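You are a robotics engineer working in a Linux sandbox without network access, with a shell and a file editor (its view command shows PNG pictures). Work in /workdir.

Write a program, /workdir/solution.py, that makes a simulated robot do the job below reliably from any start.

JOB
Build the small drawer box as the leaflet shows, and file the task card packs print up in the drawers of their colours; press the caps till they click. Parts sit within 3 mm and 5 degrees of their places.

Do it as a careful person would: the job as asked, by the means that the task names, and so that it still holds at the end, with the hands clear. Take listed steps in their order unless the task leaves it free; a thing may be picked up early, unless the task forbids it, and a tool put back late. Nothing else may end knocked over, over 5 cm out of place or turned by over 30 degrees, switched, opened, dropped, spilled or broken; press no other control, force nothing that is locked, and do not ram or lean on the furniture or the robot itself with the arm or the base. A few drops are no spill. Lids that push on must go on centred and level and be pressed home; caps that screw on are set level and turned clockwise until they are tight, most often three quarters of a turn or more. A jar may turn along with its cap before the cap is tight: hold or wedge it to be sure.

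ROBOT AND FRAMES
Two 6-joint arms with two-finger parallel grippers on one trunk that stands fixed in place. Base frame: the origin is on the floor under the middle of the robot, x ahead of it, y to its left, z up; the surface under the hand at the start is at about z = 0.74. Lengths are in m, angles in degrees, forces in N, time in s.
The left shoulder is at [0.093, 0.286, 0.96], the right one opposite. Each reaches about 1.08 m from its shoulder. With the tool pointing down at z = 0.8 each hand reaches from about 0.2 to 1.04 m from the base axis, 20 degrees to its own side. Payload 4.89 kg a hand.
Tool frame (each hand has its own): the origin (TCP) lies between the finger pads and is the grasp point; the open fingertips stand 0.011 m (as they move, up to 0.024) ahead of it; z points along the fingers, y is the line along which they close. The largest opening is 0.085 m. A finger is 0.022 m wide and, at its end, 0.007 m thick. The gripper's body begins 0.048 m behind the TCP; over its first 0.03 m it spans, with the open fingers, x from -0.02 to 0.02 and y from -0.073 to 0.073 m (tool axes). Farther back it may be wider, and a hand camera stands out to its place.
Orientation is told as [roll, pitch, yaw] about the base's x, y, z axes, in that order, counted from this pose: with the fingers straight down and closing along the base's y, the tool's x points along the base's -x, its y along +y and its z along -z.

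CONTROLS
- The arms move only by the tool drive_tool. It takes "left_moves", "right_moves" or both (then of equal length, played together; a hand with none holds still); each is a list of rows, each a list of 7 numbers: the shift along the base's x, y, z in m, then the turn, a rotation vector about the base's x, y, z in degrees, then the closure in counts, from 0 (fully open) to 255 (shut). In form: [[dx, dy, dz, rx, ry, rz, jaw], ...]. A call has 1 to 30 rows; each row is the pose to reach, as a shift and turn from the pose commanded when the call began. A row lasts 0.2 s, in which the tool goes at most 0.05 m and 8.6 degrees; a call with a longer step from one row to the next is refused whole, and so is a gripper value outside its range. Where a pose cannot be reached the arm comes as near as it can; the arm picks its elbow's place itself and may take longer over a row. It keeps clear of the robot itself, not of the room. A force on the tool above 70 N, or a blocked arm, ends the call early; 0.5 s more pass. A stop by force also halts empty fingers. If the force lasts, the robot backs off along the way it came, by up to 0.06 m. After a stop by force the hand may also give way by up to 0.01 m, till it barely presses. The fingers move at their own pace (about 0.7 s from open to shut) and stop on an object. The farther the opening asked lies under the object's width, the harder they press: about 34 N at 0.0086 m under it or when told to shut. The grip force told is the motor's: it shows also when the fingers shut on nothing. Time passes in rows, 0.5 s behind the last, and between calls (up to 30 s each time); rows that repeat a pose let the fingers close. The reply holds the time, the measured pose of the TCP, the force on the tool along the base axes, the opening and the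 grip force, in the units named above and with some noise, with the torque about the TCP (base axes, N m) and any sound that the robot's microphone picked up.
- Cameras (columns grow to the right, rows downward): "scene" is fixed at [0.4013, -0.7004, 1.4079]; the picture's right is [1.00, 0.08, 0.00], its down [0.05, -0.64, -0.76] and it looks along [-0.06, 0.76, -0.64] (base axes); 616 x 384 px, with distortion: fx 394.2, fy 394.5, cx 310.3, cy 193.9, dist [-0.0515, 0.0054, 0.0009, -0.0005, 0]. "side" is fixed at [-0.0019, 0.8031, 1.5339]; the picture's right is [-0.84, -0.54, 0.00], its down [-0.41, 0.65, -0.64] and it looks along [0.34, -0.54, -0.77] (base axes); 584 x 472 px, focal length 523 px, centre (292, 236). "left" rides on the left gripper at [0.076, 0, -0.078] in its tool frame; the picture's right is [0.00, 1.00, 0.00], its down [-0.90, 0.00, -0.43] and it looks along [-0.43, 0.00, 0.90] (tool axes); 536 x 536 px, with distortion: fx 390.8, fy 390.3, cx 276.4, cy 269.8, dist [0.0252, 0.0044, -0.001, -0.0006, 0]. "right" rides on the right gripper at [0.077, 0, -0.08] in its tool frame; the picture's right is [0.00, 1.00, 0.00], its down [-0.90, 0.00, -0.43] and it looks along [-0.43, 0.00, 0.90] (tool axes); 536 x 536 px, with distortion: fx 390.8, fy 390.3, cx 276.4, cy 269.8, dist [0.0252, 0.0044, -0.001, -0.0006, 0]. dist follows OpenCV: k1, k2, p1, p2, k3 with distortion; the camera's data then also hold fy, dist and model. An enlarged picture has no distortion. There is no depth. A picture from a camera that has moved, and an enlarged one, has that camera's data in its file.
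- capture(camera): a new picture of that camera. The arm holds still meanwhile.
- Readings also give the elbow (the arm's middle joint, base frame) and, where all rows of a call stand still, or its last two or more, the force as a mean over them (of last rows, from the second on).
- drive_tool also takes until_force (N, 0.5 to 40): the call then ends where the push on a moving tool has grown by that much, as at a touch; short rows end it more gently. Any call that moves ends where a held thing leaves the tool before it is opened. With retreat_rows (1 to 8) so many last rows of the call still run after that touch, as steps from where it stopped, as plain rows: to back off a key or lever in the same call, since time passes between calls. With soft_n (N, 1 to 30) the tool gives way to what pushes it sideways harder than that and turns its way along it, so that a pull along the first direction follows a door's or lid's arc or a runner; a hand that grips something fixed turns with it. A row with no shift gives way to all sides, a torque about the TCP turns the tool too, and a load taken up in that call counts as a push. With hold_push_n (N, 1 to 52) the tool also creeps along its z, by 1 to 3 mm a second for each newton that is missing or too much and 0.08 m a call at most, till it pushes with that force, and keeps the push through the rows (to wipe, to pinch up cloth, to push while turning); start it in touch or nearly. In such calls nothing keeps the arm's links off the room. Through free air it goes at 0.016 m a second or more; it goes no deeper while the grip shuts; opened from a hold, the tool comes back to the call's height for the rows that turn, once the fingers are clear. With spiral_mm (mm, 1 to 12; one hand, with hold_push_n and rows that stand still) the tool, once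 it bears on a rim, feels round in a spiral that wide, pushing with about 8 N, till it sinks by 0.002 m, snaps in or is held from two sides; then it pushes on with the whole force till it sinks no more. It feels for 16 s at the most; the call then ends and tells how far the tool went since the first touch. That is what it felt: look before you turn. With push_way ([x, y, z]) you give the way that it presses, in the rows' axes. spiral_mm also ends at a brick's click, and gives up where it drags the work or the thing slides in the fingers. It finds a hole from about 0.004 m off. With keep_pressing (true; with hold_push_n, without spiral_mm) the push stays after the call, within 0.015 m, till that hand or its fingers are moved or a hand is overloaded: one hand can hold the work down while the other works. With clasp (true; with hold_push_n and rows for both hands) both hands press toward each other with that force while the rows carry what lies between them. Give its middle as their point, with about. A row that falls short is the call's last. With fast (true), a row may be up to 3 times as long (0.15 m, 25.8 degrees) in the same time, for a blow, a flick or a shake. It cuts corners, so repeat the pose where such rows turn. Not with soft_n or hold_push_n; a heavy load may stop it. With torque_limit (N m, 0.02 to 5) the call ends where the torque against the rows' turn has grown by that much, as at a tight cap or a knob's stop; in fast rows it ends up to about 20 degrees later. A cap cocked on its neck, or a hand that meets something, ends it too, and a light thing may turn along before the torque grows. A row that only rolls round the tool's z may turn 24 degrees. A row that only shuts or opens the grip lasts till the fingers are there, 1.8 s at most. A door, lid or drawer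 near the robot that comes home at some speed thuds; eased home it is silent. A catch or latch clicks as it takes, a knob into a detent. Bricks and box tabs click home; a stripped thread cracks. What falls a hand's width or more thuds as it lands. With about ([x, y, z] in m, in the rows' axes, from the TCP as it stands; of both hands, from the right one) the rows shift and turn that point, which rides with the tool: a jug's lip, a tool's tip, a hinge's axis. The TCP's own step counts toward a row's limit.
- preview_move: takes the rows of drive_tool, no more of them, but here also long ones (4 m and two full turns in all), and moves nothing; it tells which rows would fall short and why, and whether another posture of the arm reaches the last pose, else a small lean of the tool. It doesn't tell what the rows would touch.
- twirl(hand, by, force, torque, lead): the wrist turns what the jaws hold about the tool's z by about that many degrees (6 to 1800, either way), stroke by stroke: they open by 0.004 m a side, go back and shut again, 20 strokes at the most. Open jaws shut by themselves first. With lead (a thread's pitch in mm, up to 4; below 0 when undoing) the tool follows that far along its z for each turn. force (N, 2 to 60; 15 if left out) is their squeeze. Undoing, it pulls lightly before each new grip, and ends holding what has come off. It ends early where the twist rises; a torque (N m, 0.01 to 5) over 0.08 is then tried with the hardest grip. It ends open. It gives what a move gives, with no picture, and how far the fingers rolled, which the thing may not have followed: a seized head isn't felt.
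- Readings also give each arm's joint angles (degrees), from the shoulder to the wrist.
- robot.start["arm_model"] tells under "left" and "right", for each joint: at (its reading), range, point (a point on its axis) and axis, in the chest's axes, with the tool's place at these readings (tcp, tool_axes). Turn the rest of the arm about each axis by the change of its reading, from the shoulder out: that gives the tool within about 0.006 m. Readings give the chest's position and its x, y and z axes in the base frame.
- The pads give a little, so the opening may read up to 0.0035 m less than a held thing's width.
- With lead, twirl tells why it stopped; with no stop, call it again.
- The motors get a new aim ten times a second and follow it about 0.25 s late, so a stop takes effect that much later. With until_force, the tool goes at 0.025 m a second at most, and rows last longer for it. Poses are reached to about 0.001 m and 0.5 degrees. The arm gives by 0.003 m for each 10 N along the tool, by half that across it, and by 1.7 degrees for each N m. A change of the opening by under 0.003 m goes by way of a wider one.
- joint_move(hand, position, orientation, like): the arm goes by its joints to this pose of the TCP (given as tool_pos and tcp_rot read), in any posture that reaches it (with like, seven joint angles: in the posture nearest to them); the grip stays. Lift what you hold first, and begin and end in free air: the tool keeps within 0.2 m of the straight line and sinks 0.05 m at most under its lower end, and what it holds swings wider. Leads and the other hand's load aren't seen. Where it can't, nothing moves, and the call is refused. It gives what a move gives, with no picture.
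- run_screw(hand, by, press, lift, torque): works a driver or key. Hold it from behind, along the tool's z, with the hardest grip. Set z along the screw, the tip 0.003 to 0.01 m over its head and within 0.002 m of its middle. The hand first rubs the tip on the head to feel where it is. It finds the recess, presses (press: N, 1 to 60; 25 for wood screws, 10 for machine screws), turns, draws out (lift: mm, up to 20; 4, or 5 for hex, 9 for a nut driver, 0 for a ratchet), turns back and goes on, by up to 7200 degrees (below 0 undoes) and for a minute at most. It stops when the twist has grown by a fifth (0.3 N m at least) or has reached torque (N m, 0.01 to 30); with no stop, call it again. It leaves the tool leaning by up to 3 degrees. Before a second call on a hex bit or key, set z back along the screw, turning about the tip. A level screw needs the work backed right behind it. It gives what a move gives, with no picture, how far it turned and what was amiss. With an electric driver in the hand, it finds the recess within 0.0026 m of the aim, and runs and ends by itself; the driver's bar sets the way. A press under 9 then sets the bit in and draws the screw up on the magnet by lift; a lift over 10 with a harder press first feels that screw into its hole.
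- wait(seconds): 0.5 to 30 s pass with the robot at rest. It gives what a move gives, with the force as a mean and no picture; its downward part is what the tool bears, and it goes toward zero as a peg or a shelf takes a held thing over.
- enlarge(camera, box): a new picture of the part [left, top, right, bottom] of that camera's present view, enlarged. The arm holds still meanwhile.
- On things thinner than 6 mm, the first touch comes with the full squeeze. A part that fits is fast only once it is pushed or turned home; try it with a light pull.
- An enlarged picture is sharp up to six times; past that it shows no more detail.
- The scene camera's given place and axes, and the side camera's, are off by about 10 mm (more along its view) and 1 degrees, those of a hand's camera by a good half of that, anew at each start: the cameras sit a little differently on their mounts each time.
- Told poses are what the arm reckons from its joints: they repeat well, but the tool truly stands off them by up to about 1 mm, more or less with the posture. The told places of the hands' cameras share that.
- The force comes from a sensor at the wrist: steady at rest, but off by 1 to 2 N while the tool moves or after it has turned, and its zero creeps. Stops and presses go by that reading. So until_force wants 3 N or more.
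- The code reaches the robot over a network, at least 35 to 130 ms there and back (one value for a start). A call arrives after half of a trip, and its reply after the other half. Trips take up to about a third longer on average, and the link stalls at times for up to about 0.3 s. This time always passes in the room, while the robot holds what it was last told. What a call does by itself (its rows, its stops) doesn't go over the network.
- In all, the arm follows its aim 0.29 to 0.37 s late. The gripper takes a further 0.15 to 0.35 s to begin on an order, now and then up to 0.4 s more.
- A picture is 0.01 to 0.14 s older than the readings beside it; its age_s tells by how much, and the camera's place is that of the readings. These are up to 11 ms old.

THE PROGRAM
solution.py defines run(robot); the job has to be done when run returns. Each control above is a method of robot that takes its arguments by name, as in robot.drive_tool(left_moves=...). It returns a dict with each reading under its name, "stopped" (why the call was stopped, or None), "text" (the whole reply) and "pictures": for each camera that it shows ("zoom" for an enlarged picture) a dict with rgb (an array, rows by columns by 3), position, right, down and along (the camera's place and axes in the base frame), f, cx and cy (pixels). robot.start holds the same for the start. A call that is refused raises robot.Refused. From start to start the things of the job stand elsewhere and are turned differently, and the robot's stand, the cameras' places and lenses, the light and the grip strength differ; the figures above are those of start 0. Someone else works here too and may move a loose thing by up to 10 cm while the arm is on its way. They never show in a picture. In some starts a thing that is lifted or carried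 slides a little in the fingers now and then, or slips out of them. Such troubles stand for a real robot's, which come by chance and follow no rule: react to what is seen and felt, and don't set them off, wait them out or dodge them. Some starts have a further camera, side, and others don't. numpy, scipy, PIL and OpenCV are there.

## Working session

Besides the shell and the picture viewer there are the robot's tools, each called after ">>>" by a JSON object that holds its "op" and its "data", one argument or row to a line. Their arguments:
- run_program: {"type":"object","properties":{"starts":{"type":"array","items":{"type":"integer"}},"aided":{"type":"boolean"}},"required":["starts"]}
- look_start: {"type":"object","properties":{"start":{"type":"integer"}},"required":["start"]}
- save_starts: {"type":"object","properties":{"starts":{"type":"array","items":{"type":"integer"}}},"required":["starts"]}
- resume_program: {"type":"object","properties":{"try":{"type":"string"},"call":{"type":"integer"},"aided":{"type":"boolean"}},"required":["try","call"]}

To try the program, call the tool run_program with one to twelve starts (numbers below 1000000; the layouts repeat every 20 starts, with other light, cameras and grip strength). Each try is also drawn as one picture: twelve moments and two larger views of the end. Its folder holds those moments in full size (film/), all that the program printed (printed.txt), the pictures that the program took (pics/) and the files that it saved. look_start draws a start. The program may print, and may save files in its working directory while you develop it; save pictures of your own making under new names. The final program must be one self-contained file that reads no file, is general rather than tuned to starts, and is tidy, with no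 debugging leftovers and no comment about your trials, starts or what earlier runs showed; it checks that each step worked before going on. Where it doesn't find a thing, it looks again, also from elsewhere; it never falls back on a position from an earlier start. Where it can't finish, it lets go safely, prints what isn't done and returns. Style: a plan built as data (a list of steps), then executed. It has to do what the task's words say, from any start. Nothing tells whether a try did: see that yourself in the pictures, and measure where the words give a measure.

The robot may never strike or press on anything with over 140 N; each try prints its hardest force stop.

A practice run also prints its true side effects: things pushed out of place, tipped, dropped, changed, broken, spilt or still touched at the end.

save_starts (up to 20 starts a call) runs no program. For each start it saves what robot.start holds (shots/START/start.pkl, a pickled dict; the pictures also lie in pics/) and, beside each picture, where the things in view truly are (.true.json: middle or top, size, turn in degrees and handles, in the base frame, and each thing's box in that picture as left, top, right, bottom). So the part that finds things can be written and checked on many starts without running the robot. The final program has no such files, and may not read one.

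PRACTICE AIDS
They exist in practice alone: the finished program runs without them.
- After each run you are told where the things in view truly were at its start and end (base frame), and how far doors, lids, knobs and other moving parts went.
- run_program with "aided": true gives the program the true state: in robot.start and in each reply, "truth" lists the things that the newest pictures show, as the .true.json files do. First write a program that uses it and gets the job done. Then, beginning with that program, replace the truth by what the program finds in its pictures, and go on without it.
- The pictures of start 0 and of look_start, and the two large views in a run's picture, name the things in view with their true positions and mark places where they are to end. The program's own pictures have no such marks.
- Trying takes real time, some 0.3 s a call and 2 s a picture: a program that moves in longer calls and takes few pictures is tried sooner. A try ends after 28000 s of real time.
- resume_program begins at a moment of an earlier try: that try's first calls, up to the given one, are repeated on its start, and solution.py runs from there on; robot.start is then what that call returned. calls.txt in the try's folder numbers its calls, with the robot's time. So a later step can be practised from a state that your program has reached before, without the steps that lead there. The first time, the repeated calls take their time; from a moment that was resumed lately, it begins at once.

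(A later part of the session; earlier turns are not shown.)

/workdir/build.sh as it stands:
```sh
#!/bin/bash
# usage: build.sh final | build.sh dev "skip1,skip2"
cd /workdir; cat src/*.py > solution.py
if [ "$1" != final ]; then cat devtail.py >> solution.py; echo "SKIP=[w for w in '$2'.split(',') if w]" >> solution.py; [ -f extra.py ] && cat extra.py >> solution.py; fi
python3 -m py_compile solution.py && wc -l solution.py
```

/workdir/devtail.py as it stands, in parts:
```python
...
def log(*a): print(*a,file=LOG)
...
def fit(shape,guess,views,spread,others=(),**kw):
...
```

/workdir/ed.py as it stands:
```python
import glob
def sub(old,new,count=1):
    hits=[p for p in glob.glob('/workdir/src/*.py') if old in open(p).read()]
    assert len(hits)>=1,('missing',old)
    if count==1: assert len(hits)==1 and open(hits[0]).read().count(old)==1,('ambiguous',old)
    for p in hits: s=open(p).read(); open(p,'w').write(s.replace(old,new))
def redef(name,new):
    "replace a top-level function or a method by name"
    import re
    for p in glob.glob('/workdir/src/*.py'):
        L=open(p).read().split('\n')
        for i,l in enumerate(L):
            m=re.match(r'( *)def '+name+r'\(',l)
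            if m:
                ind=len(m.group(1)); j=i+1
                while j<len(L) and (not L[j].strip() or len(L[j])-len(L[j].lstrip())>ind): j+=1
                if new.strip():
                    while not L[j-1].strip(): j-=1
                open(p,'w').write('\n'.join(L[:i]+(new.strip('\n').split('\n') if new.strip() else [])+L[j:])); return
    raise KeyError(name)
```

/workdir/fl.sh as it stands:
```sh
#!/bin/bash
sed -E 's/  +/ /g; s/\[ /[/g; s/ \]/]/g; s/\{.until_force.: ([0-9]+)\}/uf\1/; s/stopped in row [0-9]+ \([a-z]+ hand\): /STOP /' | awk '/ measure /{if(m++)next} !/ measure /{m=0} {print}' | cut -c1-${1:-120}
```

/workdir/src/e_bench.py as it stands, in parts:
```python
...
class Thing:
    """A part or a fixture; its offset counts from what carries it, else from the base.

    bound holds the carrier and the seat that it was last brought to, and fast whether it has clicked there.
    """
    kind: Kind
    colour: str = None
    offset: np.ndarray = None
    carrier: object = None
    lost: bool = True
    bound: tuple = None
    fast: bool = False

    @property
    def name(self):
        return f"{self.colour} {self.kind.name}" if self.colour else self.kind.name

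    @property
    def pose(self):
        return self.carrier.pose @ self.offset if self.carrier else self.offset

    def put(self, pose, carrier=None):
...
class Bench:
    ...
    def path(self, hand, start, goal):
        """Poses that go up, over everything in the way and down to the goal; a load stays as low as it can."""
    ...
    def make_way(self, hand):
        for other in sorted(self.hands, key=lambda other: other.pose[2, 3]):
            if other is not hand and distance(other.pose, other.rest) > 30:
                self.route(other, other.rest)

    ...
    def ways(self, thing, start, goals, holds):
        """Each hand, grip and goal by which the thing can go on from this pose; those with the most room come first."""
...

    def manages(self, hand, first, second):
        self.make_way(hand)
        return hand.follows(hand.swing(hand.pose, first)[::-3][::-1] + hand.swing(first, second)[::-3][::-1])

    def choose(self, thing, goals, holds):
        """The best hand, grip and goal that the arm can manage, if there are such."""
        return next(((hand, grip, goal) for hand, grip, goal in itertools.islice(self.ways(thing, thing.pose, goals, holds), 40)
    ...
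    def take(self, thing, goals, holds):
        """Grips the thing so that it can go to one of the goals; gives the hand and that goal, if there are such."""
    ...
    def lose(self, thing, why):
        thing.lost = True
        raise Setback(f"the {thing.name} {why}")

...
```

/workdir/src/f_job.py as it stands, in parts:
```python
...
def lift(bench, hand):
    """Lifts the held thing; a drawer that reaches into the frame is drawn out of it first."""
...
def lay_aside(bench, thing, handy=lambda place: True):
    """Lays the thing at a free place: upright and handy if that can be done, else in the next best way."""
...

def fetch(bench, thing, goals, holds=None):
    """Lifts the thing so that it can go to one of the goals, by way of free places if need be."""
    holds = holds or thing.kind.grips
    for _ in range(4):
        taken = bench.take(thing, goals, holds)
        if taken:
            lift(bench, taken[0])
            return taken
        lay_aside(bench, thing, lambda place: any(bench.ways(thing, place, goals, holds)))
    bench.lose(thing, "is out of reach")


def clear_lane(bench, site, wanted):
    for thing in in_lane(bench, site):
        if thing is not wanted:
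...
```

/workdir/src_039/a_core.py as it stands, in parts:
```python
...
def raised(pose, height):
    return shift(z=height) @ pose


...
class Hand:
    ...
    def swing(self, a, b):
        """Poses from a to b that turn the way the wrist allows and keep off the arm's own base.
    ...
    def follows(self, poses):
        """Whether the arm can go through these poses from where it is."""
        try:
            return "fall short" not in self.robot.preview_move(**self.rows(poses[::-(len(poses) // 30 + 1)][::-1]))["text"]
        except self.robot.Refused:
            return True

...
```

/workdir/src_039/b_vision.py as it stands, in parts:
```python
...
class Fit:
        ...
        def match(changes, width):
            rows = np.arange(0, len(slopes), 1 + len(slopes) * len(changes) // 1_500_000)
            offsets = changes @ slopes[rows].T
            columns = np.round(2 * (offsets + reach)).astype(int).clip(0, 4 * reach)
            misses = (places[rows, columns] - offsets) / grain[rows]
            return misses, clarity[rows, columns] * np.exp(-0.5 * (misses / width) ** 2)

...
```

>>> {"op": "run_program", "data": {
  "starts": [507,515,532,521,504,530,506,529,528,543],
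  "aided": true
}}

```text
start 507: the program ran to its end; ended at 1335 s after 816 calls; force stops 0; side effects: none; picture: runs/045_start507/film.png
truly, at the start (base frame, m): drawer box frame middle [0.418, 0.149, 0.818], turned -91.0 degrees; side panel middle [0.485, -0.024, 0.81], turned -90.0 degrees; side panel middle [0.485, -0.104, 0.81], turned -90.0 degrees; back panel middle [0.485, -0.062, 0.81], turned -90.0 degrees; green card drawer middle [0.261, 0.19, 0.754], turned -91.0 degrees; green task card pack middle [0.24, -0.173, 0.755], turned 31.0 degrees; green task card pack middle [0.456, -0.392, 0.749], turned -59.0 degrees; yellow card drawer middle [0.269, 0.538, 0.76], turned 20.0 degrees; yellow task card pack middle [0.311, -0.039, 0.755], turned 35.0 degrees; yellow task card pack middle [0.298, -0.333, 0.752], turned -179.0 degrees; pink card drawer middle [0.435, 0.53, 0.76], turned -92.0 degrees; pink task card pack middle [0.221, -0.275, 0.754], turned -66.0 degrees; pink task card pack middle [0.517, -0.151, 0.755], turned -99.0 degrees; blue card drawer middle [0.254, 0.337, 0.76], turned 130.0 degrees; blue task card pack middle [0.268, 0.073, 0.749], turned 162.0 degrees; blue task card pack middle [0.389, -0.231, 0.755], turned -77.0 degrees
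truly, at the end (base frame, m): drawer box frame middle [0.437, 0.15, 0.818], turned -90.0 degrees; side panel middle [0.437, 0.096, 0.816], turned 90.0 degrees; side panel middle [0.438, 0.205, 0.816], turned -90.0 degrees; back panel middle [0.485, 0.15, 0.816], turned 0.0 degrees; green card drawer middle [0.43, 0.15, 0.766], turned -90.0 degrees; green task card pack middle [0.438, 0.126, 0.765], turned -91.0 degrees; green task card pack middle [0.438, 0.176, 0.765], turned -90.0 degrees; yellow card drawer middle [0.429, 0.15, 0.799], turned -90.0 degrees; yellow task card pack middle [0.436, 0.175, 0.798], turned -89.0 degrees; yellow task card pack middle [0.437, 0.125, 0.798], turned -91.0 degrees; pink card drawer middle [0.429, 0.15, 0.832], turned -90.0 degrees; pink task card pack middle [0.437, 0.125, 0.831], turned -90.0 degrees; pink task card pack middle [0.438, 0.175, 0.831], turned -89.0 degrees; blue card drawer middle [0.429, 0.15, 0.865], turned -90.0 degrees; blue task card pack middle [0.438, 0.125, 0.864], turned -90.0 degrees; blue task card pack middle [0.437, 0.175, 0.864], turned -90.0 degrees
The box is built and the packs are filed.

start 515: the program ran to its end; ended at 1441 s after 865 calls; force stops 0; side effects: none; picture: runs/045_start515/film.png
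truly, at the start (base frame, m): drawer box frame middle [0.463, 0.024, 0.818], turned -177.0 degrees; side panel middle [0.535, -0.124, 0.81], turned -90.0 degrees; side panel middle [0.535, -0.204, 0.81], turned -90.0 degrees; back panel middle [0.535, -0.162, 0.81], turned -90.0 degrees; green card drawer middle [0.487, 0.181, 0.76], turned 12.0 degrees; green task card pack middle [0.341, -0.269, 0.755], turned 101.0 degrees; green task card pack middle [0.42, -0.207, 0.755], turned -88.0 degrees; yellow card drawer middle [0.305, 0.354, 0.76], turned -93.0 degrees; yellow task card pack middle [0.277, -0.177, 0.755], turned -90.0 degrees; yellow task card pack middle [0.34, -0.473, 0.749], turned -55.0 degrees; pink card drawer middle [0.466, 0.38, 0.76], turned -90.0 degrees; pink task card pack middle [0.306, -0.071, 0.753], turned 116.0 degrees; pink task card pack middle [0.539, -0.408, 0.753], turned 93.0 degrees; blue card drawer middle [0.341, 0.23, 0.76], turned -90.0 degrees; blue task card pack middle [0.298, 0.018, 0.749], turned -149.0 degrees; blue task card pack middle [0.507, -0.269, 0.755], turned 169.0 degrees
truly, at the end (base frame, m): drawer box frame middle [0.523, 0.014, 0.818], turned -90.0 degrees; side panel middle [0.524, 0.068, 0.816], turned -90.0 degrees; side panel middle [0.523, -0.041, 0.816], turned 90.0 degrees; back panel middle [0.571, 0.014, 0.816], turned 0.0 degrees; green card drawer middle [0.515, 0.013, 0.766], turned -90.0 degrees; green task card pack middle [0.524, 0.039, 0.765], turned -90.0 degrees; green task card pack middle [0.523, -0.012, 0.765], turned -91.0 degrees; yellow card drawer middle [0.515, 0.014, 0.799], turned -90.0 degrees; yellow task card pack middle [0.523, -0.011, 0.798], turned -91.0 degrees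; yellow task card pack middle [0.523, 0.04, 0.798], turned -90.0 degrees; pink card drawer middle [0.515, 0.013, 0.832], turned -90.0 degrees; pink task card pack middle [0.522, -0.012, 0.831], turned -91.0 degrees; pink task card pack middle [0.523, 0.039, 0.831], turned -89.0 degrees; blue card drawer middle [0.515, 0.013, 0.865], turned -90.0 degrees; blue task card pack middle [0.523, -0.013, 0.864], turned -90.0 degrees; blue task card pack middle [0.523, 0.039, 0.864], turned -89.0 degrees
While trying to file green pack 1: the green pack is not where it was seen.
While trying to start the blue drawer on its runners: something slipped out of the left hand.
The box is built and the packs are filed.

start 532: the program ran to its end; ended at 1415 s after 845 calls; force stops 0; side effects: none; picture: runs/045_start532/film.png
truly, at the start (base frame, m): drawer box frame middle [0.471, 0.067, 0.818], turned -176.0 degrees; side panel middle [0.485, -0.124, 0.81], turned -90.0 degrees; side panel middle [0.485, -0.204, 0.81], turned -90.0 degrees; back panel middle [0.485, -0.162, 0.81], turned -90.0 degrees; green card drawer middle [0.273, 0.082, 0.754], turned -12.0 degrees; green task card pack middle [0.247, -0.473, 0.749], turned 69.0 degrees; green task card pack middle [0.324, -0.192, 0.755], turned -28.0 degrees; yellow card drawer middle [0.265, 0.431, 0.76], turned -72.0 degrees; yellow task card pack middle [0.337, -0.278, 0.755], turned -94.0 degrees; yellow task card pack middle [0.364, -0.464, 0.749], turned -78.0 degrees; pink card drawer middle [0.449, 0.392, 0.76], turned -94.0 degrees; pink task card pack middle [0.299, -0.378, 0.755], turned 102.0 degrees; pink task card pack middle [0.339, -0.067, 0.752], turned 98.0 degrees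; blue card drawer middle [0.291, 0.23, 0.76], turned -90.0 degrees; blue task card pack middle [0.239, -0.288, 0.755], turned -94.0 degrees; blue task card pack middle [0.25, -0.037, 0.749], turned 0.0 degrees
truly, at the end (base frame, m): drawer box frame middle [0.469, 0.027, 0.818], turned -90.0 degrees; side panel middle [0.469, 0.081, 0.816], turned -90.0 degrees; side panel middle [0.47, -0.027, 0.816], turned 90.0 degrees; back panel middle [0.517, 0.027, 0.816], turned 0.0 degrees; green card drawer middle [0.461, 0.027, 0.766], turned -89.0 degrees; green task card pack middle [0.469, 0.052, 0.765], turned -89.0 degrees; green task card pack middle [0.47, 0.003, 0.765], turned -90.0 degrees; yellow card drawer middle [0.461, 0.027, 0.799], turned -90.0 degrees; yellow task card pack middle [0.468, 0.002, 0.798], turned -90.0 degrees; yellow task card pack middle [0.468, 0.053, 0.798], turned -89.0 degrees; pink card drawer middle [0.461, 0.026, 0.832], turned -90.0 degrees; pink task card pack middle [0.468, 0.001, 0.831], turned -90.0 degrees; pink task card pack middle [0.467, 0.052, 0.831], turned -89.0 degrees; blue card drawer middle [0.462, 0.027, 0.865], turned -90.0 degrees; blue task card pack middle [0.471, 0.052, 0.864], turned -90.0 degrees; blue task card pack middle [0.472, 0.001, 0.864], turned -90.0 degrees
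The box is built and the packs are filed.

start 521: the program ran to its end; ended at 1414 s after 815 calls; force stops 0; side effects: none; picture: runs/045_start521/film.png
truly, at the start (base frame, m): drawer box frame middle [0.417, -0.002, 0.818], turned -32.0 degrees; side panel middle [0.485, -0.174, 0.81], turned -90.0 degrees; side panel middle [0.485, -0.254, 0.81], turned -90.0 degrees; back panel middle [0.485, -0.212, 0.81], turned -90.0 degrees; green card drawer middle [0.416, 0.18, 0.76], turned -90.0 degrees; green task card pack middle [0.275, -0.333, 0.755], turned -92.0 degrees; green task card pack middle [0.28, -0.551, 0.749], turned 73.0 degrees; yellow card drawer middle [0.265, 0.37, 0.76], turned 123.0 degrees; yellow task card pack middle [0.261, 0.033, 0.749], turned -21.0 degrees; yellow task card pack middle [0.228, -0.23, 0.755], turned -87.0 degrees; pink card drawer middle [0.418, 0.399, 0.76], turned -96.0 degrees; pink task card pack middle [0.388, -0.31, 0.755], turned 81.0 degrees; pink task card pack middle [0.355, -0.128, 0.753], turned 100.0 degrees; blue card drawer middle [0.291, 0.18, 0.76], turned -90.0 degrees; blue task card pack middle [0.378, -0.485, 0.752], turned 136.0 degrees; blue task card pack middle [0.242, -0.076, 0.749], turned -142.0 degrees
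truly, at the end (base frame, m): drawer box frame middle [0.476, -0.003, 0.818], turned -90.0 degrees; side panel middle [0.477, 0.052, 0.816], turned -90.0 degrees; side panel middle [0.476, -0.057, 0.816], turned 90.0 degrees; back panel middle [0.523, -0.003, 0.816], turned 0.0 degrees; green card drawer middle [0.468, -0.002, 0.766], turned -90.0 degrees; green task card pack middle [0.477, -0.028, 0.765], turned -92.0 degrees; green task card pack middle [0.478, 0.024, 0.765], turned -91.0 degrees; yellow card drawer middle [0.467, -0.002, 0.799], turned -90.0 degrees; yellow task card pack middle [0.474, -0.028, 0.798], turned -91.0 degrees; yellow task card pack middle [0.475, 0.023, 0.798], turned -89.0 degrees; pink card drawer middle [0.469, -0.003, 0.832], turned -90.0 degrees; pink task card pack middle [0.477, 0.023, 0.831], turned -89.0 degrees; pink task card pack middle [0.476, -0.028, 0.831], turned -90.0 degrees; blue card drawer middle [0.466, -0.003, 0.865], turned -90.0 degrees; blue task card pack middle [0.476, 0.024, 0.864], turned -91.0 degrees; box top middle [0.477, -0.002, 0.896], turned 90.0 degrees
The box is built and the packs are filed.

start 504: the program ran to its end; ended at 1187 s after 729 calls; force stops 0; side effects: none; picture: runs/045_start504/film.png
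truly, at the start (base frame, m): drawer box frame middle [0.461, 0.18, 0.818], turned -90.0 degrees; side panel middle [0.485, 0.026, 0.81], turned -90.0 degrees; side panel middle [0.485, -0.054, 0.81], turned -90.0 degrees; back panel middle [0.485, -0.012, 0.81], turned -90.0 degrees; green card drawer middle [0.567, 0.484, 0.758], turned -71.0 degrees; green task card pack middle [0.252, -0.161, 0.755], turned 26.0 degrees; green task card pack middle [0.451, -0.221, 0.755], turned 167.0 degrees; yellow card drawer middle [0.32, 0.516, 0.76], turned -69.0 degrees; yellow task card pack middle [0.228, 0.013, 0.755], turned -126.0 degrees; yellow task card pack middle [0.371, -0.256, 0.754], turned 15.0 degrees; pink card drawer middle [0.278, 0.236, 0.757], turned -46.0 degrees; pink task card pack middle [0.259, -0.277, 0.752], turned -122.0 degrees; pink task card pack middle [0.37, 0.019, 0.755], turned -88.0 degrees; blue card drawer middle [0.291, 0.38, 0.76], turned -90.0 degrees; blue task card pack middle [0.419, -0.12, 0.755], turned 108.0 degrees; blue task card pack middle [0.272, 0.104, 0.749], turned 137.0 degrees
truly, at the end (base frame, m): drawer box frame middle [0.48, 0.201, 0.818], turned -90.0 degrees; side panel middle [0.48, 0.255, 0.816], turned -90.0 degrees; side panel middle [0.481, 0.146, 0.816], turned 90.0 degrees; back panel middle [0.528, 0.201, 0.816], turned 0.0 degrees; green card drawer middle [0.473, 0.2, 0.766], turned -89.0 degrees; green task card pack middle [0.482, 0.226, 0.765], turned -90.0 degrees; green task card pack middle [0.482, 0.175, 0.765], turned -90.0 degrees; yellow card drawer middle [0.413, 0.2, 0.797], turned -90.0 degrees; yellow task card pack middle [0.228, 0.013, 0.755], turned -126.0 degrees; yellow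 task card pack middle [0.422, 0.175, 0.797], turned -89.0 degrees; pink card drawer middle [0.419, 0.366, 0.76], turned -1.0 degrees; pink task card pack middle [0.259, -0.277, 0.752], turned -122.0 degrees; pink task card pack middle [0.37, 0.019, 0.755], turned -88.0 degrees; blue card drawer middle [0.292, 0.38, 0.76], turned -90.0 degrees; blue task card pack middle [0.419, -0.12, 0.755], turned 108.0 degrees; blue task card pack middle [0.272, 0.104, 0.749], turned 137.0 degrees
While trying to find the parts: a blue pack is not to be seen.
While trying to file green pack 2: the green drawer is not where it was.
While trying to file yellow pack 2: the yellow pack is not where it was seen.
While trying to file yellow pack 2: the yellow pack is not where it was seen.
While trying to file yellow pack 2: the yellow pack is not where it was seen.
While trying to file yellow pack 2: the yellow pack is not where it was seen.
While trying to file yellow pack 2: the yellow pack is not where it was seen.
While trying to file yellow pack 2: the yellow pack is not where it was seen.
While trying to file yellow pack 2: the yellow pack is not where it was seen.
While trying to file yellow pack 2: the yellow pack is not where it was seen.
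Not done: file yellow pack 2; centre yellow pack 2; shut the yellow drawer; start the pink drawer on its runners; file pink pack 1; file pink pack 2; centre pink pack 1; centre pink pack 2; shut the pink drawer; start the blue drawer on its runners; file blue pack 1; file blue pack 2; centre blue pack 1; centre blue pack 2; shut the blue drawer; set the top plate on the pins; set cap 1 on its pin; press cap 1 till it clicks; set cap 2 on its pin; press cap 2 till it clicks; set cap 3 on its pin; press cap 3 till it clicks; set cap 4 on its pin; press cap 4 till it clicks.

start 530: the program ran to its end; ended at 1227 s after 749 calls; force stops 0; side effects: none; picture: runs/045_start530/film.png
truly, at the start (base frame, m): drawer box frame middle [0.52, 0.072, 0.818], turned -81.0 degrees; side panel middle [0.585, -0.074, 0.81], turned -90.0 degrees; side panel middle [0.585, -0.154, 0.81], turned -90.0 degrees; back panel middle [0.585, -0.112, 0.81], turned -90.0 degrees; green card drawer middle [0.516, 0.28, 0.76], turned -90.0 degrees; green task card pack middle [0.356, -0.172, 0.755], turned -118.0 degrees; green task card pack middle [0.326, -0.057, 0.755], turned 111.0 degrees; yellow card drawer middle [0.342, 0.482, 0.76], turned -114.0 degrees; yellow task card pack middle [0.516, -0.23, 0.755], turned 167.0 degrees; yellow task card pack middle [0.47, -0.309, 0.755], turned -88.0 degrees; pink card drawer middle [0.535, 0.491, 0.76], turned -175.0 degrees; pink task card pack middle [0.382, -0.25, 0.755], turned 74.0 degrees; pink task card pack middle [0.47, -0.081, 0.755], turned -88.0 degrees; blue card drawer middle [0.367, 0.267, 0.76], turned -15.0 degrees; blue task card pack middle [0.355, 0.046, 0.749], turned -26.0 degrees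; blue task card pack middle [0.435, -0.405, 0.749], turned -57.0 degrees
truly, at the end (base frame, m): drawer box frame middle [0.573, 0.091, 0.818], turned -90.0 degrees; side panel middle [0.573, 0.146, 0.816], turned -90.0 degrees; side panel middle [0.573, 0.037, 0.816], turned 91.0 degrees; back panel middle [0.62, 0.092, 0.816], turned 0.0 degrees; green card drawer middle [0.564, 0.091, 0.766], turned -90.0 degrees; green task card pack middle [0.572, 0.066, 0.765], turned -91.0 degrees; green task card pack middle [0.573, 0.116, 0.765], turned -89.0 degrees; yellow card drawer middle [0.564, 0.091, 0.799], turned -89.0 degrees; yellow task card pack middle [0.571, 0.066, 0.798], turned -90.0 degrees; yellow task card pack middle [0.571, 0.116, 0.798], turned -89.0 degrees; pink card drawer middle [0.563, 0.092, 0.832], turned -89.0 degrees; pink task card pack middle [0.572, 0.067, 0.831], turned -90.0 degrees; pink task card pack middle [0.571, 0.116, 0.831], turned -88.0 degrees; blue card drawer middle [0.564, 0.091, 0.865], turned -89.0 degrees; blue task card pack middle [0.573, 0.066, 0.864], turned -89.0 degrees; blue task card pack middle [0.571, 0.117, 0.864], turned -90.0 degrees
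The box is built and the packs are filed.

start 506: the program ran to its end; ended at 1223 s after 753 calls; force stops 0; side effects: none; picture: runs/045_start506/film.png
truly, at the start (base frame, m): drawer box frame middle [0.484, 0.114, 0.818], turned 106.0 degrees; side panel middle [0.535, -0.024, 0.81], turned -90.0 degrees; side panel middle [0.535, -0.104, 0.81], turned -90.0 degrees; back panel middle [0.535, -0.062, 0.81], turned -90.0 degrees; green card drawer middle [0.604, 0.462, 0.759], turned -77.0 degrees; green task card pack middle [0.291, -0.199, 0.755], turned -49.0 degrees; green task card pack middle [0.443, -0.135, 0.755], turned 90.0 degrees; yellow card drawer middle [0.339, 0.562, 0.76], turned -92.0 degrees; yellow task card pack middle [0.339, -0.103, 0.755], turned -172.0 degrees; yellow task card pack middle [0.426, -0.35, 0.749], turned -178.0 degrees; pink card drawer middle [0.466, 0.48, 0.76], turned -90.0 degrees; pink task card pack middle [0.311, -0.296, 0.755], turned 27.0 degrees; pink task card pack middle [0.311, 0.105, 0.749], turned -36.0 degrees; blue card drawer middle [0.321, 0.409, 0.76], turned -67.0 degrees; blue task card pack middle [0.276, -0.103, 0.755], turned 7.0 degrees; blue task card pack middle [0.431, -0.217, 0.755], turned 161.0 degrees
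truly, at the end (base frame, m): drawer box frame middle [0.545, 0.143, 0.818], turned -90.0 degrees; side panel middle [0.545, 0.197, 0.816], turned -90.0 degrees; side panel middle [0.546, 0.088, 0.816], turned 90.0 degrees; back panel middle [0.593, 0.143, 0.816], turned 0.0 degrees; green card drawer middle [0.537, 0.142, 0.766], turned -90.0 degrees; green task card pack middle [0.545, 0.166, 0.765], turned -89.0 degrees; green task card pack middle [0.546, 0.117, 0.765], turned -90.0 degrees; yellow card drawer middle [0.537, 0.143, 0.799], turned -90.0 degrees; yellow task card pack middle [0.544, 0.168, 0.798], turned -89.0 degrees; yellow task card pack middle [0.545, 0.117, 0.798], turned -91.0 degrees; pink card drawer middle [0.536, 0.143, 0.832], turned -90.0 degrees; pink task card pack middle [0.545, 0.118, 0.831], turned -89.0 degrees; pink task card pack middle [0.543, 0.168, 0.831], turned -90.0 degrees; blue card drawer middle [0.537, 0.142, 0.865], turned -90.0 degrees; blue task card pack middle [0.546, 0.117, 0.864], turned -89.0 degrees; blue task card pack middle [0.546, 0.167, 0.864], turned -90.0 degrees
The box is built and the packs are filed.

start 529: the program ran to its end; ended at 1331 s after 805 calls; force stops 0; side effects: none; picture: runs/045_start529/film.png
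truly, at the start (base frame, m): drawer box frame middle [0.575, 0.025, 0.818], turned 3.0 degrees; side panel middle [0.585, -0.124, 0.81], turned -90.0 degrees; side panel middle [0.585, -0.204, 0.81], turned -90.0 degrees; back panel middle [0.585, -0.162, 0.81], turned -90.0 degrees; green card drawer middle [0.573, 0.176, 0.76], turned 154.0 degrees; green task card pack middle [0.388, -0.058, 0.752], turned 11.0 degrees; green task card pack middle [0.47, -0.22, 0.755], turned -132.0 degrees; yellow card drawer middle [0.391, 0.38, 0.76], turned -90.0 degrees; yellow task card pack middle [0.322, -0.142, 0.755], turned -74.0 degrees; yellow task card pack middle [0.434, -0.426, 0.752], turned 115.0 degrees; pink card drawer middle [0.516, 0.38, 0.76], turned -90.0 degrees; pink task card pack middle [0.348, -0.314, 0.755], turned -116.0 degrees; pink task card pack middle [0.47, -0.131, 0.755], turned -88.0 degrees; blue card drawer middle [0.359, 0.176, 0.76], turned -172.0 degrees; blue task card pack middle [0.45, -0.333, 0.755], turned 85.0 degrees; blue task card pack middle [0.753, -0.232, 0.749], turned -150.0 degrees
truly, at the end (base frame, m): drawer box frame middle [0.494, 0.026, 0.818], turned -90.0 degrees; side panel middle [0.494, 0.08, 0.816], turned -90.0 degrees; side panel middle [0.495, -0.029, 0.816], turned 90.0 degrees; back panel middle [0.542, 0.026, 0.816], turned 0.0 degrees; green card drawer middle [0.486, 0.025, 0.766], turned -90.0 degrees; green task card pack middle [0.494, 0.051, 0.765], turned -90.0 degrees; green task card pack middle [0.494, 0.0, 0.765], turned -91.0 degrees; yellow card drawer middle [0.486, 0.025, 0.799], turned -89.0 degrees; yellow task card pack middle [0.493, 0.001, 0.798], turned -90.0 degrees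; yellow task card pack middle [0.494, 0.051, 0.798], turned -89.0 degrees; pink card drawer middle [0.485, 0.026, 0.832], turned -90.0 degrees; pink task card pack middle [0.492, 0.052, 0.831], turned -89.0 degrees; pink task card pack middle [0.492, 0.0, 0.831], turned -91.0 degrees; blue card drawer middle [0.486, 0.025, 0.865], turned -90.0 degrees; blue task card pack middle [0.495, -0.001, 0.864], turned -89.0 degrees; blue task card pack middle [0.495, 0.051, 0.864], turned -90.0 degrees
While trying to stand the frame with its front to the robot: the green pack is not where it was seen.
The box is built and the packs are filed.

start 528: the program ran to its end; ended at 1341 s after 815 calls; force stops 0; side effects: none; picture: runs/045_start528/film.png
truly, at the start (base frame, m): drawer box frame middle [0.631, 0.156, 0.818], turned 84.0 degrees; side panel middle [0.635, 0.026, 0.81], turned -90.0 degrees; side panel middle [0.635, -0.054, 0.81], turned -90.0 degrees; back panel middle [0.635, -0.012, 0.81], turned -90.0 degrees; green card drawer middle [0.566, 0.38, 0.76], turned -90.0 degrees; green task card pack middle [0.379, -0.063, 0.755], turned -84.0 degrees; green task card pack middle [0.463, 0.145, 0.749], turned 32.0 degrees; yellow card drawer middle [0.433, 0.579, 0.76], turned -113.0 degrees; yellow task card pack middle [0.483, -0.215, 0.755], turned 92.0 degrees; yellow task card pack middle [0.531, -0.054, 0.755], turned 100.0 degrees; pink card drawer middle [0.566, 0.53, 0.76], turned -90.0 degrees; pink task card pack middle [0.423, -0.341, 0.749], turned 87.0 degrees; pink task card pack middle [0.675, -0.106, 0.755], turned -107.0 degrees; blue card drawer middle [0.393, 0.426, 0.76], turned -101.0 degrees; blue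 task card pack middle [0.547, -0.319, 0.749], turned -81.0 degrees; blue task card pack middle [0.52, -0.133, 0.755], turned -88.0 degrees
truly, at the end (base frame, m): drawer box frame middle [0.611, 0.167, 0.818], turned -90.0 degrees; side panel middle [0.612, 0.221, 0.816], turned -90.0 degrees; side panel middle [0.611, 0.112, 0.816], turned 90.0 degrees; back panel middle [0.659, 0.167, 0.816], turned 180.0 degrees; green card drawer middle [0.603, 0.166, 0.766], turned -90.0 degrees; green task card pack middle [0.612, 0.192, 0.765], turned -90.0 degrees; green task card pack middle [0.61, 0.142, 0.765], turned -91.0 degrees; yellow card drawer middle [0.603, 0.166, 0.799], turned -90.0 degrees; yellow task card pack middle [0.611, 0.141, 0.798], turned -93.0 degrees; yellow task card pack middle [0.61, 0.192, 0.798], turned -90.0 degrees; pink card drawer middle [0.603, 0.167, 0.832], turned -90.0 degrees; pink task card pack middle [0.611, 0.142, 0.831], turned -91.0 degrees; pink task card pack middle [0.611, 0.192, 0.831], turned -90.0 degrees; blue card drawer middle [0.604, 0.167, 0.865], turned -90.0 degrees; blue task card pack middle [0.613, 0.193, 0.864], turned -90.0 degrees; blue task card pack middle [0.614, 0.141, 0.864], turned -90.0 degrees
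While trying to file yellow pack 2: the yellow pack is not where it was seen.
While trying to file pink pack 2: the pink pack is not where it was seen.
The box is built and the packs are filed.

start 543: the program ran to its end; ended at 1391 s after 827 calls; force stops 0; side effects: none; picture: runs/045_start543/film.png
truly, at the start (base frame, m): drawer box frame middle [0.508, 0.185, 0.818], turned -108.0 degrees; side panel middle [0.585, 0.026, 0.81], turned -90.0 degrees; side panel middle [0.585, -0.054, 0.81], turned -90.0 degrees; back panel middle [0.585, -0.012, 0.81], turned -90.0 degrees; green card drawer middle [0.684, 0.568, 0.757], turned 84.0 degrees; green task card pack middle [0.35, -0.135, 0.755], turned 102.0 degrees; green task card pack middle [0.375, 0.133, 0.749], turned 91.0 degrees; yellow card drawer middle [0.373, 0.578, 0.76], turned 143.0 degrees; yellow task card pack middle [0.32, 0.041, 0.754], turned 69.0 degrees; yellow task card pack middle [0.422, -0.298, 0.749], turned 106.0 degrees; pink card drawer middle [0.533, 0.577, 0.76], turned 52.0 degrees; pink task card pack middle [0.32, -0.21, 0.754], turned -1.0 degrees; pink task card pack middle [0.481, -0.083, 0.755], turned -11.0 degrees; blue card drawer middle [0.441, 0.359, 0.76], turned 21.0 degrees; blue task card pack middle [0.367, 0.207, 0.749], turned 59.0 degrees; blue task card pack middle [0.469, -0.209, 0.755], turned 61.0 degrees
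truly, at the end (base frame, m): drawer box frame middle [0.608, 0.196, 0.818], turned -90.0 degrees; side panel middle [0.608, 0.25, 0.816], turned -90.0 degrees; side panel middle [0.608, 0.141, 0.816], turned 90.0 degrees; back panel middle [0.655, 0.195, 0.816], turned -180.0 degrees; green card drawer middle [0.6, 0.196, 0.766], turned -90.0 degrees; green task card pack middle [0.609, 0.221, 0.765], turned -89.0 degrees; green task card pack middle [0.609, 0.17, 0.765], turned -91.0 degrees; yellow card drawer middle [0.6, 0.196, 0.799], turned -90.0 degrees; yellow task card pack middle [0.608, 0.171, 0.798], turned -90.0 degrees; yellow task card pack middle [0.608, 0.22, 0.798], turned -89.0 degrees; pink card drawer middle [0.6, 0.196, 0.832], turned -90.0 degrees; pink task card pack middle [0.608, 0.171, 0.831], turned -90.0 degrees; pink task card pack middle [0.606, 0.221, 0.831], turned -89.0 degrees; blue card drawer middle [0.599, 0.196, 0.865], turned -90.0 degrees; blue task card pack middle [0.608, 0.171, 0.864], turned -90.0 degrees; blue task card pack middle [0.608, 0.222, 0.864], turned -90.0 degrees
While trying to stand the frame with its front to the robot: something slipped out of the left hand.
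While trying to start the yellow drawer on its runners: something slipped out of the left hand.
The box is built and the packs are filed.
```

```bash
cd /workdir; grep -A26 "STEP file yellow pack 2" runs/045_start504/log.txt | grep -v "route\|PREVIEW" | head -32 | ./fl.sh 140; grep -n "id pack\|FAIL" runs/045_start504/log.txt | head -24 | ./fl.sh 130; grep -B3 "green drawer is not where" runs/045_start504/log.txt | ./fl.sh 130
```

```text
STEP file yellow pack 2 t=1032 cpu=83 call=486
 fit0 close_look id pack s=0.99 n=0 d=[-0. -0.1 -0.7 0.2 0. -0.1] at [228.1 12.6 745.3] tilt 0
 #496 approach r [206.6 27.9 841.5] F[0.5 0.6 -0.2] g56.5 
 #497 approach r [206.7 28.3 798.4] F[-0.2 0.4 -0.6] g56.5 
 #498 approach r [206.7 28.4 779.1] F[-0.4 0. 0.2] g56.5 uf8 
 #499 rise r [206.6 28.4 844.5] F[0. 0. -0.8] g56.5 
 #500 rise r [206.6 28.4 844.4] F[0. -0.1 -0.8] g85.3 
 FAIL file yellow pack 2 : Setback('the yellow pack is not where it was seen') ['file_pack:1889', 'fetch:1647', '_tk:2203', 'take:1447', 'lo
STEP find what has moved t=1058 cpu=84 call=500
 TRACE 12 v[108, 109, 110, 111] yellow pack
 fit0 refine id pack s=0.87 n=0 d=[0.8 0.2 -4.3 0.3 -2.4 -0.5] at [228.6 13. 746.2] tilt 2
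 TRACED yellow pack True at [228.7 13.2 755.2] tilt 2 truth [([0.228, 0.013, 0.755], 0)]
STEP file yellow pack 2 t=1088 cpu=87 call=516
 fit0 close_look id pack s=1.00 n=0 d=[-0.3 0.4 -0.4 -0. 1.6 0.2] at [229.1 12.9 745.8] tilt 0
 #522 approach l [209. 31.6 841.2] F[-0.5 1.1 1.2] g56.5 
 #523 approach l [207.4 29. 799.4] F[-0.3 1.3 1.5] g56.5 
 #524 approach l [207.3 27.9 780.2] F[0.2 -0.3 -0.6] g56.5 uf8 
 #525 rise l [207.3 28.2 844.7] F[-0.4 -0.2 -0.6] g56.5 
 #526 rise l [207.2 28.3 844.6] F[0. -0.2 -0.9] g85.3 
 FAIL file yellow pack 2 : Setback('the yellow pack is not where it was seen') ['file_pack:1889', 'fetch:1647', '_tk:2203', 'take:1447', 'lo
STEP find what has moved t=1099 cpu=87 call=526
 TRACE 12 v[113, 114, 115, 116] yellow pack
 fit0 refine id pack s=0.97 n=0 d=[-2.1 0.1 -4.4 -0.1 8.1 -0.2] at [228.6 13.5 745.7] tilt 0
 TRACED yellow pack True at [228.6 13.6 754.7] tilt 0 truth [([0.228, 0.013, 0.755], 0)]
STEP file yellow pack 2 t=1118 cpu=90 call=538
 fit0 close_look id pack s=1.00 n=0 d=[1.2 -0.3 -0.9 -0.3 -0.2 -0.2] at [227.7 12.8 745.1] tilt 0
 #548 approach r [207.2 29.7 841.1] F[0.1 -2.6 2.5] g56.5 
 #549 approach r [205.6 28. 799.6] F[-0.3 -2.4 2.9] g56.5 
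 #550 approach r [205.6 28.8 779.6] F[0.1 -0.6 0.] g56.5 uf8 
 #551 rise r [205.5 28.6 844.8] F[-0.2 0. -1.2] g56.5 
 #552 rise r [205.5 28.6 844.8] F[-0.1 -0.2 -0.7] g85.3 
 FAIL file yellow pack 2 : Setback('the yellow pack is not where it was seen') ['file_pack:1889', 'fetch:1647', '_tk:2203', 'take:1447', 'lo
37: fit0 spot id pack s=0.86 n=0 d=[-1.5 -0.3 3. 3.6 2.2 179.6] at [450.2 -221.7 746.] tilt 3
38: fit0 spot id pack s=0.94 n=0 d=[-0.9 -0.8 2.3 -0. 0.4 -0.6] at [251.9 -161.5 745.3] tilt 0
39: fit0 spot id pack s=0.90 n=0 d=[1.2 -2.7 2. -0.8 -11.7 -179.1] at [370.5 -255.4 745.] tilt 8
40: fit0 spot id pack s=0.82 n=0 d=[-2.4 -1. 3.2 0.4 -0.3 179.2] at [228.2 12.5 746.2] tilt 0
41: fit0 spot id pack s=0.91 n=0 d=[0.5 -0.8 0.2 -2.8 3.7 -0.5] at [259. -277.3 743.2] tilt 5
42: fit0 spot id pack s=0.84 n=0 d=[0.3 -0.1 2. -0.2 -0.1 2.] at [369.9 18.8 745.] tilt 0
43: fit0 spot id pack s=0.95 n=0 d=[0.6 -0.4 1.7 -0.8 1.1 1.4] at [419.4 -120.8 744.7] tilt 1
44: FAIL find the parts : Setback('a blue pack is not to be seen') ['survey:1764']
62: fit0 spot id pack s=0.99 n=0 d=[6. 3.1 -4.4 0.4 -1.1 16.2] at [271.7 104.5 738.6] tilt 1
66: fit0 spot id pack s=1.00 n=0 d=[-0.6 -0.5 1.2 -0.2 1.1 0.4] at [272.5 104.4 739.8] tilt 0
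270: fit0 close_look id pack s=1.00 n=0 d=[-0.5 -0.8 -0.6 -1.9 1.9 0.1] at [450.8 -221. 745.4] tilt 1
298: fit0 close_look id pack s=0.98 n=0 d=[-0. 1.1 -0.8 0.1 0.1 -0.1] at [251.4 -160.5 745.2] tilt 0
315: FAIL file green pack 2 : Setback('the green drawer is not where it was') ['file_pack:1894', 'lose:1460']
338: fit0 refine id pack s=0.81 n=0 d=[0.6 0.1 -4.2 0.9 -2.3 0.1] at [251.9 -161.6 745.8] tilt 0
342: fit0 close_look id pack s=1.00 n=0 d=[-0. 0.3 -0.7 0.2 0. -0.1] at [251.8 -161.3 745.3] tilt 0
453: fit0 close_look id pack s=1.00 n=0 d=[0.2 0.8 -0.2 0.1 -1.5 -0.] at [370.5 -254.6 744.8] tilt 8
485: fit0 close_look id pack s=0.99 n=0 d=[-0. -0.1 -0.7 0.2 0. -0.1] at [228.1 12.6 745.3] tilt 0
491: FAIL file yellow pack 2 : Setback('the yellow pack is not where it was seen') ['file_pack:1889', 'fetch:1647', '_tk:2203', 't
501: fit0 refine id pack s=0.87 n=0 d=[0.8 0.2 -4.3 0.3 -2.4 -0.5] at [228.6 13. 746.2] tilt 2
506: fit0 close_look id pack s=1.00 n=0 d=[-0.3 0.4 -0.4 -0. 1.6 0.2] at [229.1 12.9 745.8] tilt 0
512: FAIL file yellow pack 2 : Setback('the yellow pack is not where it was seen') ['file_pack:1889', 'fetch:1647', '_tk:2203', 't
519: fit0 refine id pack s=0.97 n=0 d=[-2.1 0.1 -4.4 -0.1 8.1 -0.2] at [228.6 13.5 745.7] tilt 0
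527: fit0 close_look id pack s=1.00 n=0 d=[1.2 -0.3 -0.9 -0.3 -0.2 -0.2] at [227.7 12.8 745.1] tilt 0
533: FAIL file yellow pack 2 : Setback('the yellow pack is not where it was seen') ['file_pack:1889', 'fetch:1647', '_tk:2203', 't
 fit291 measure pack v[72] s=0.63 n=109 d=[0.5 -4.6 -1.9 -2.5 -0.2 -0.3] at [383. 225.2 790.1]
 fit293 settle_flat drawer v[72] s=0.68 n=134 d=[-0.6 -0.9 -0. 0. 0. -0.8] at [421.3 200.3 752.2]
 FAIL file green pack 2 : Setback('the green drawer is not where it was') ['file_pack:1894', 'lose:1460']
```

```bash
cd /workdir; grep -E "^(498|524|550)\b" runs/045_start504/calls.txt | cut -c1-600; sed -n 495,500p runs/045_start504/calls.txt | cut -c1-300; grep -A200 "STEP file yellow pack 2" runs/045_start504/log.txt | grep PREVIEW | cut -c1-330 | head -12; grep "approach.*uf8\|approach.*until" runs/045_start504/log.txt | tail -8 | ./fl.sh; S=400 python3 sf.py 045_start504 v107 v112 291 293
```

```text
498 818.8 s drive_tool
524 858.4 s drive_tool
550 898.8 s drive_tool
495 814.7 s enlarge
496 816.1 s drive_tool
497 817.0 s drive_tool
498 818.8 s drive_tool
499 820.0 s drive_tool
500 821.5 s drive_tool
    PREVIEW ['left_moves'] 12 left hand would fall short: row 9 (row 9: the arm would meet the robot's body; short by 0.005 m and 0.0 degrees; another posture of the arm reaches the last pose)
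    PREVIEW ['left_moves'] 6 left hand would fall short: row 3 (row 3: the arm would meet the robot's body; short by 0.026 m and 3.0 degrees; another posture of the arm reaches the last pose)
    PREVIEW ['left_moves'] 8 left hand would fall short: row 5 (row 5: the arm would meet the robot's body; short by 0.016 m and 6.0 degrees; another posture of the arm reaches the last pose)
    PREVIEW ['left_moves'] 6 left hand would fall short: row 3 (row 3: the arm would meet the robot's body; short by 0.03 m and 4.0 degrees; another posture of the arm reaches the last pose)
    PREVIEW ['right_moves'] 13 right hand would fall short: row 10 (row 10: the arm would meet the robot's body; short by 0.043 m and 1.0 degrees; another posture of the arm reaches the last pose)
    PREVIEW ['left_moves'] 8 left hand would fall short: row 5 (row 5: the arm would meet the robot's body; short by 0.016 m and 6.0 degrees; another posture of the arm reaches the last pose)
    PREVIEW ['right_moves'] 13 right hand would fall short: row 10 (row 10: the arm would meet the robot's body; short by 0.043 m and 1.0 degrees; another posture of the arm reaches the last pose)
    PREVIEW ['right_moves'] 12 right hand would fall short: row 9 (row 9: the arm would meet the robot's body; short by 0.092 m and 19.0 degrees; another posture of the arm reaches the last pose)
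    PREVIEW ['left_moves'] 6 left hand would fall short: row 3 (row 3: the arm would meet the robot's body; short by 0.029 m and 4.0 degrees; another posture of the arm reaches the last pose)
    PREVIEW ['right_moves'] 13 right hand would fall short: row 10 (row 10: the arm would meet the robot's body; short by 0.043 m and 1.0 degrees; another posture of the arm reaches the last pose)
    PREVIEW ['right_moves'] 12 right hand would fall short: row 9 (row 9: the arm would meet the robot's body; short by 0.09 m and 19.0 degrees; another posture of the arm reaches the last pose)
    PREVIEW ['left_moves'] 13 left hand would fall short: row 10 (row 10: the arm would meet the robot's body; short by 0.018 m and 2.0 degrees; another posture of the arm reaches the last pose)
 #498 approach r [206.7 28.4 779.1] F[-0.4 0. 0.2] g56.5 uf8 
 #524 approach l [207.3 27.9 780.2] F[0.2 -0.3 -0.6] g56.5 uf8 
 #550 approach r [205.6 28.8 779.6] F[0.1 -0.6 0.] g56.5 uf8 
 #580 approach l [207. 28.4 779.7] F[-0.2 0.5 -0.4] g47.3 uf8 
 #608 approach r [205.8 28.1 779.] F[-0.2 -0.1 0.] g56.5 uf8 
 #641 approach r [205.5 28.6 779.7] F[0.4 0.1 -0.1] g47.3 uf8 
 #674 approach r [206.4 28.2 779.6] F[-0.3 -0.1 0.] g47.3 uf8 
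 #709 approach r [206.3 28.9 779.6] F[-0.1 -0.2 0.5] g47.3 uf8 
```

View /workdir/v/a.jpg

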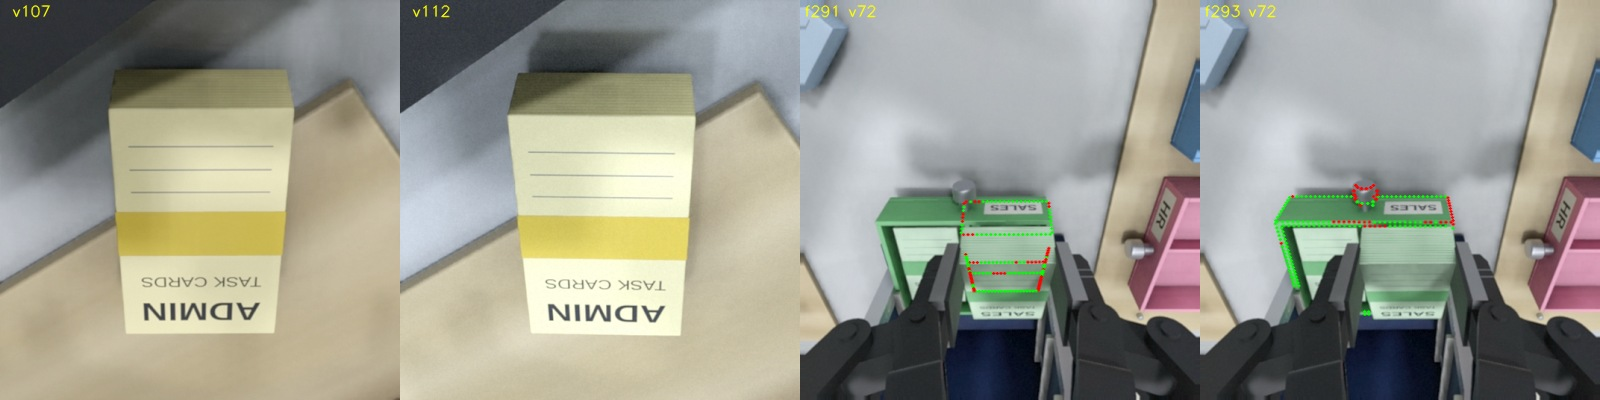

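```bash
cd /workdir; python3 - <<'E'
import re,glob,collections,numpy as np
S=collections.defaultdict(list)
for f in sorted(glob.glob('runs/03[5789]*/log.txt')+glob.glob('runs/045*/log.txt')):
    cur=[]
    for l in open(f):
        m=re.match(r'\s*fit(\d+) measure (\w+) v\[.*\] s=([\d.]+) n=(\d+) d=(\[.*?\])',l)
        if m: cur.append((float(m[3]),m[2],m[1],re.sub(' +',' ',m[5])))
        elif cur:
            b=max(cur); S[b[1]].append((b[0],f[5:-8],b[2],b[3])); cur=[]
for k,v in S.items():
    v.sort(); print(k,len(v),np.percentile([x[0] for x in v],[2,5,10,25,50]).round(2))
    for x in v[:9]:
        if x[0]<.8: print('    ',*x)
E
S=500 python3 sf.py 045_start504 v72 v71
```

```text
frame 42 [0.78 0.8  0.8  0.81 0.85]
     0.74 038_start13 273 [-1.5 -4.8 2.8 -2.3 0.7 -0.3]
     0.79 045_start521 245 [-1.4 1.7 6.9 6.3 0.7 -0.1]
back 35 [0.85 0.89 0.94 0.96 0.99]
side 78 [0.82 0.83 0.84 0.86 0.88]
     0.77 039_start32 433 [-12.8 -0.5 7.5 -0.2 9.6 0. ]
drawer 134 [0.83 0.85 0.87 0.92 0.95]
pack 272 [0.9  0.91 0.93 0.95 0.98]
plate 26 [0.72 0.74 0.78 0.85 0.89]
     0.71 039_start18 513 [ 2.8 -0.1 6.8 -0.1 -10.2 0.1]
     0.74 045_start528 551 [-0. -0. 10.8 0.2 0.2 0. ]
     0.76 045_start515 613 [-2.3 -0.2 -0.5 -0.4 -9.6 -0. ]
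cap 118 [0.83 0.84 0.86 0.91 0.96]
```

View /workdir/v/a.jpg

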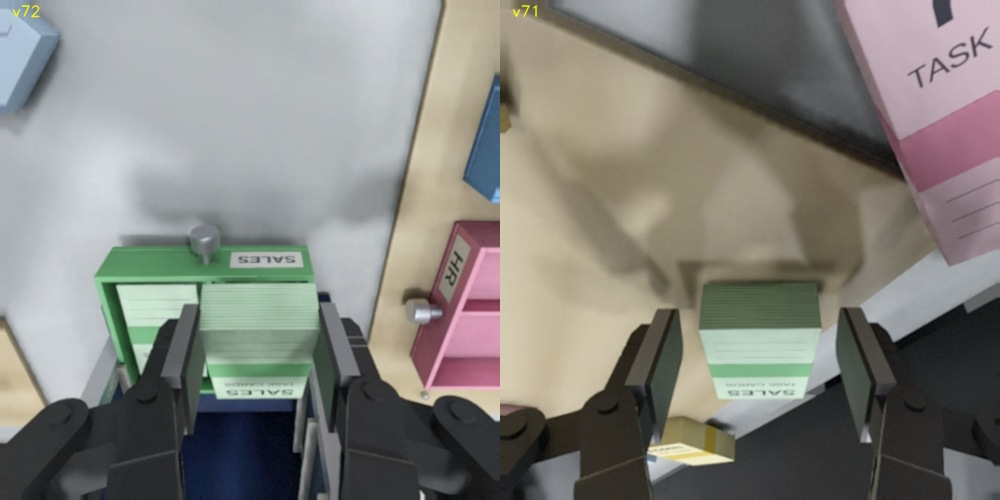

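```bash
cd /workdir; cat > /tmp/e.py <<'E'
import sys; sys.path.insert(0,'/workdir')
from ed import *
redef('manages','''
    def manages(self, hand, first, second):
        """Whether the arm can go to the first pose, with a little to spare, and on to the second."""
        self.make_way(hand)
        return hand.follows([*hand.swing(hand.pose, first)[::-3][::-1], raised(first, -6), *hand.swing(first, second)[::-3][::-1]])
''')
redef('fetch','''
def fetch(bench, thing, goals, holds=None):
    """Lifts the thing so that it can go to one of the goals, by way of free places if these holds don't serve."""
    for _ in range(4):
        thing.misses += 1
        taken = (not holds or thing.misses % 3) and bench.take(thing, goals, holds or thing.kind.grips)
        if taken:
            thing.misses = 0
            lift(bench, taken[0])
            return taken
        lay_aside(bench, thing, lambda place: any(bench.ways(thing, place, goals, holds or thing.kind.grips)))
        thing.misses = 0
    bench.lose(thing, "is out of reach")
''')
sub("""    bound holds the carrier and the seat that it was last brought to, and fast whether it has clicked there.
""","""    bound holds the carrier and the seat that it was last brought to, fast whether it has clicked there,
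    and misses how often in a row it could not be picked up.
""")
sub("""    fast: bool = False
""","""    fast: bool = False
    misses: int = 0
""")
E
python3 /tmp/e.py; ./build.sh dev ""; cp -r src src_045; grep -h -B12 "slipped" runs/03[5789]_*/log.txt runs/045*/log.txt | grep -E "left the tool|slipped" | sed -E 's/  +/ /g' | grep -B1 "panel" | cut -c1-150 | head -40; cat runs/045_start515/log.txt | grep -B3 slipped | cut -c1-260
```

```text
2212 solution.py
 #177 route r [ 470.5 -23.1 1053.8] F[-0.5 -1.8 -0.6] g0.0 stopped in row 14 (right hand): the held thing left the tool; the commanded pose is now th 
 FAIL slide in side panel 2 : Setback('something slipped out of the right hand') ['fit_panel:1652', 'travel:1145', 'route:1135', 'drive:171']
--
 #134 _dr l [ 682.7 165.9 1029.7] F[-0.2 2. 0.3] g0.0 stopped in row 27 (left hand): the held thing left the tool; the commanded pose is now the {'hea
 FAIL slide in the back panel : Setback('something slipped out of the left hand') ['fit_panel:1726', 'travel:1213', 'route:1203', '_dr:2127', 'drive:1
--
 #200 route r [ 419.3 230. 1053.6] F[ 0.1 -0.9 0.4] g0.0 stopped in row 19 (right hand): the held thing left the tool; the commanded pose is now th {'
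 FAIL slide in the left side panel : Setback('something slipped out of the right hand') ['fit_panel:1765', 'travel:1228', 'route:1218', 'drive:176']
 #330 route r [ 472. -34.5 1052.3] F[-0.1 -0.9 -0.1] g0.0 stopped in row 12 (right hand): the held thing left the tool; the commanded pose is now th 
 FAIL slide in the left side panel : Setback('something slipped out of the right hand') ['fit_panel:1765', 'travel:1228', 'route:1218', 'drive:176']
 #358 route r [ 452.2 55. 1047.6] F[ 0.3 -0.6 -0.3] g0.0 stopped in row 11 (right hand): the held thing left the tool; the commanded pose is now th {'
 FAIL slide in the left side panel : Setback('something slipped out of the right hand') ['fit_panel:1765', 'travel:1228', 'route:1218', 'drive:176']
 #391 route r [ 479.8 -175.1 886.9] F[ 0.5 0.3 -0.2] g0.0 stopped in row 17 (right hand): the held thing left the tool; the commanded pose is now th 
 FAIL slide in the left side panel : Setback('something slipped out of the right hand') ['fit_panel:1761', 'fetch:1612', 'lay_aside:1600', 'lay_down:1
    #600 take l [307.6 253.1 778.3] F[-0.7 -0.7  0.1] g3.0    
    #601 lift l [307.1 253.1 808.4] F[-0.4 -0.1  0. ] g3.0    
    #603 route l [312.4 232.8 808.8] F[-1.   1.6  0.1] g0.0  stopped in row 3 (left hand): the held thing left the tool; the commanded pose is now the   
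  FAIL start the blue drawer on its runners : Setback('something slipped out of the left hand') ['start_drawer:1847', 'travel:1237', 'route:1227', 'drive:176']
```

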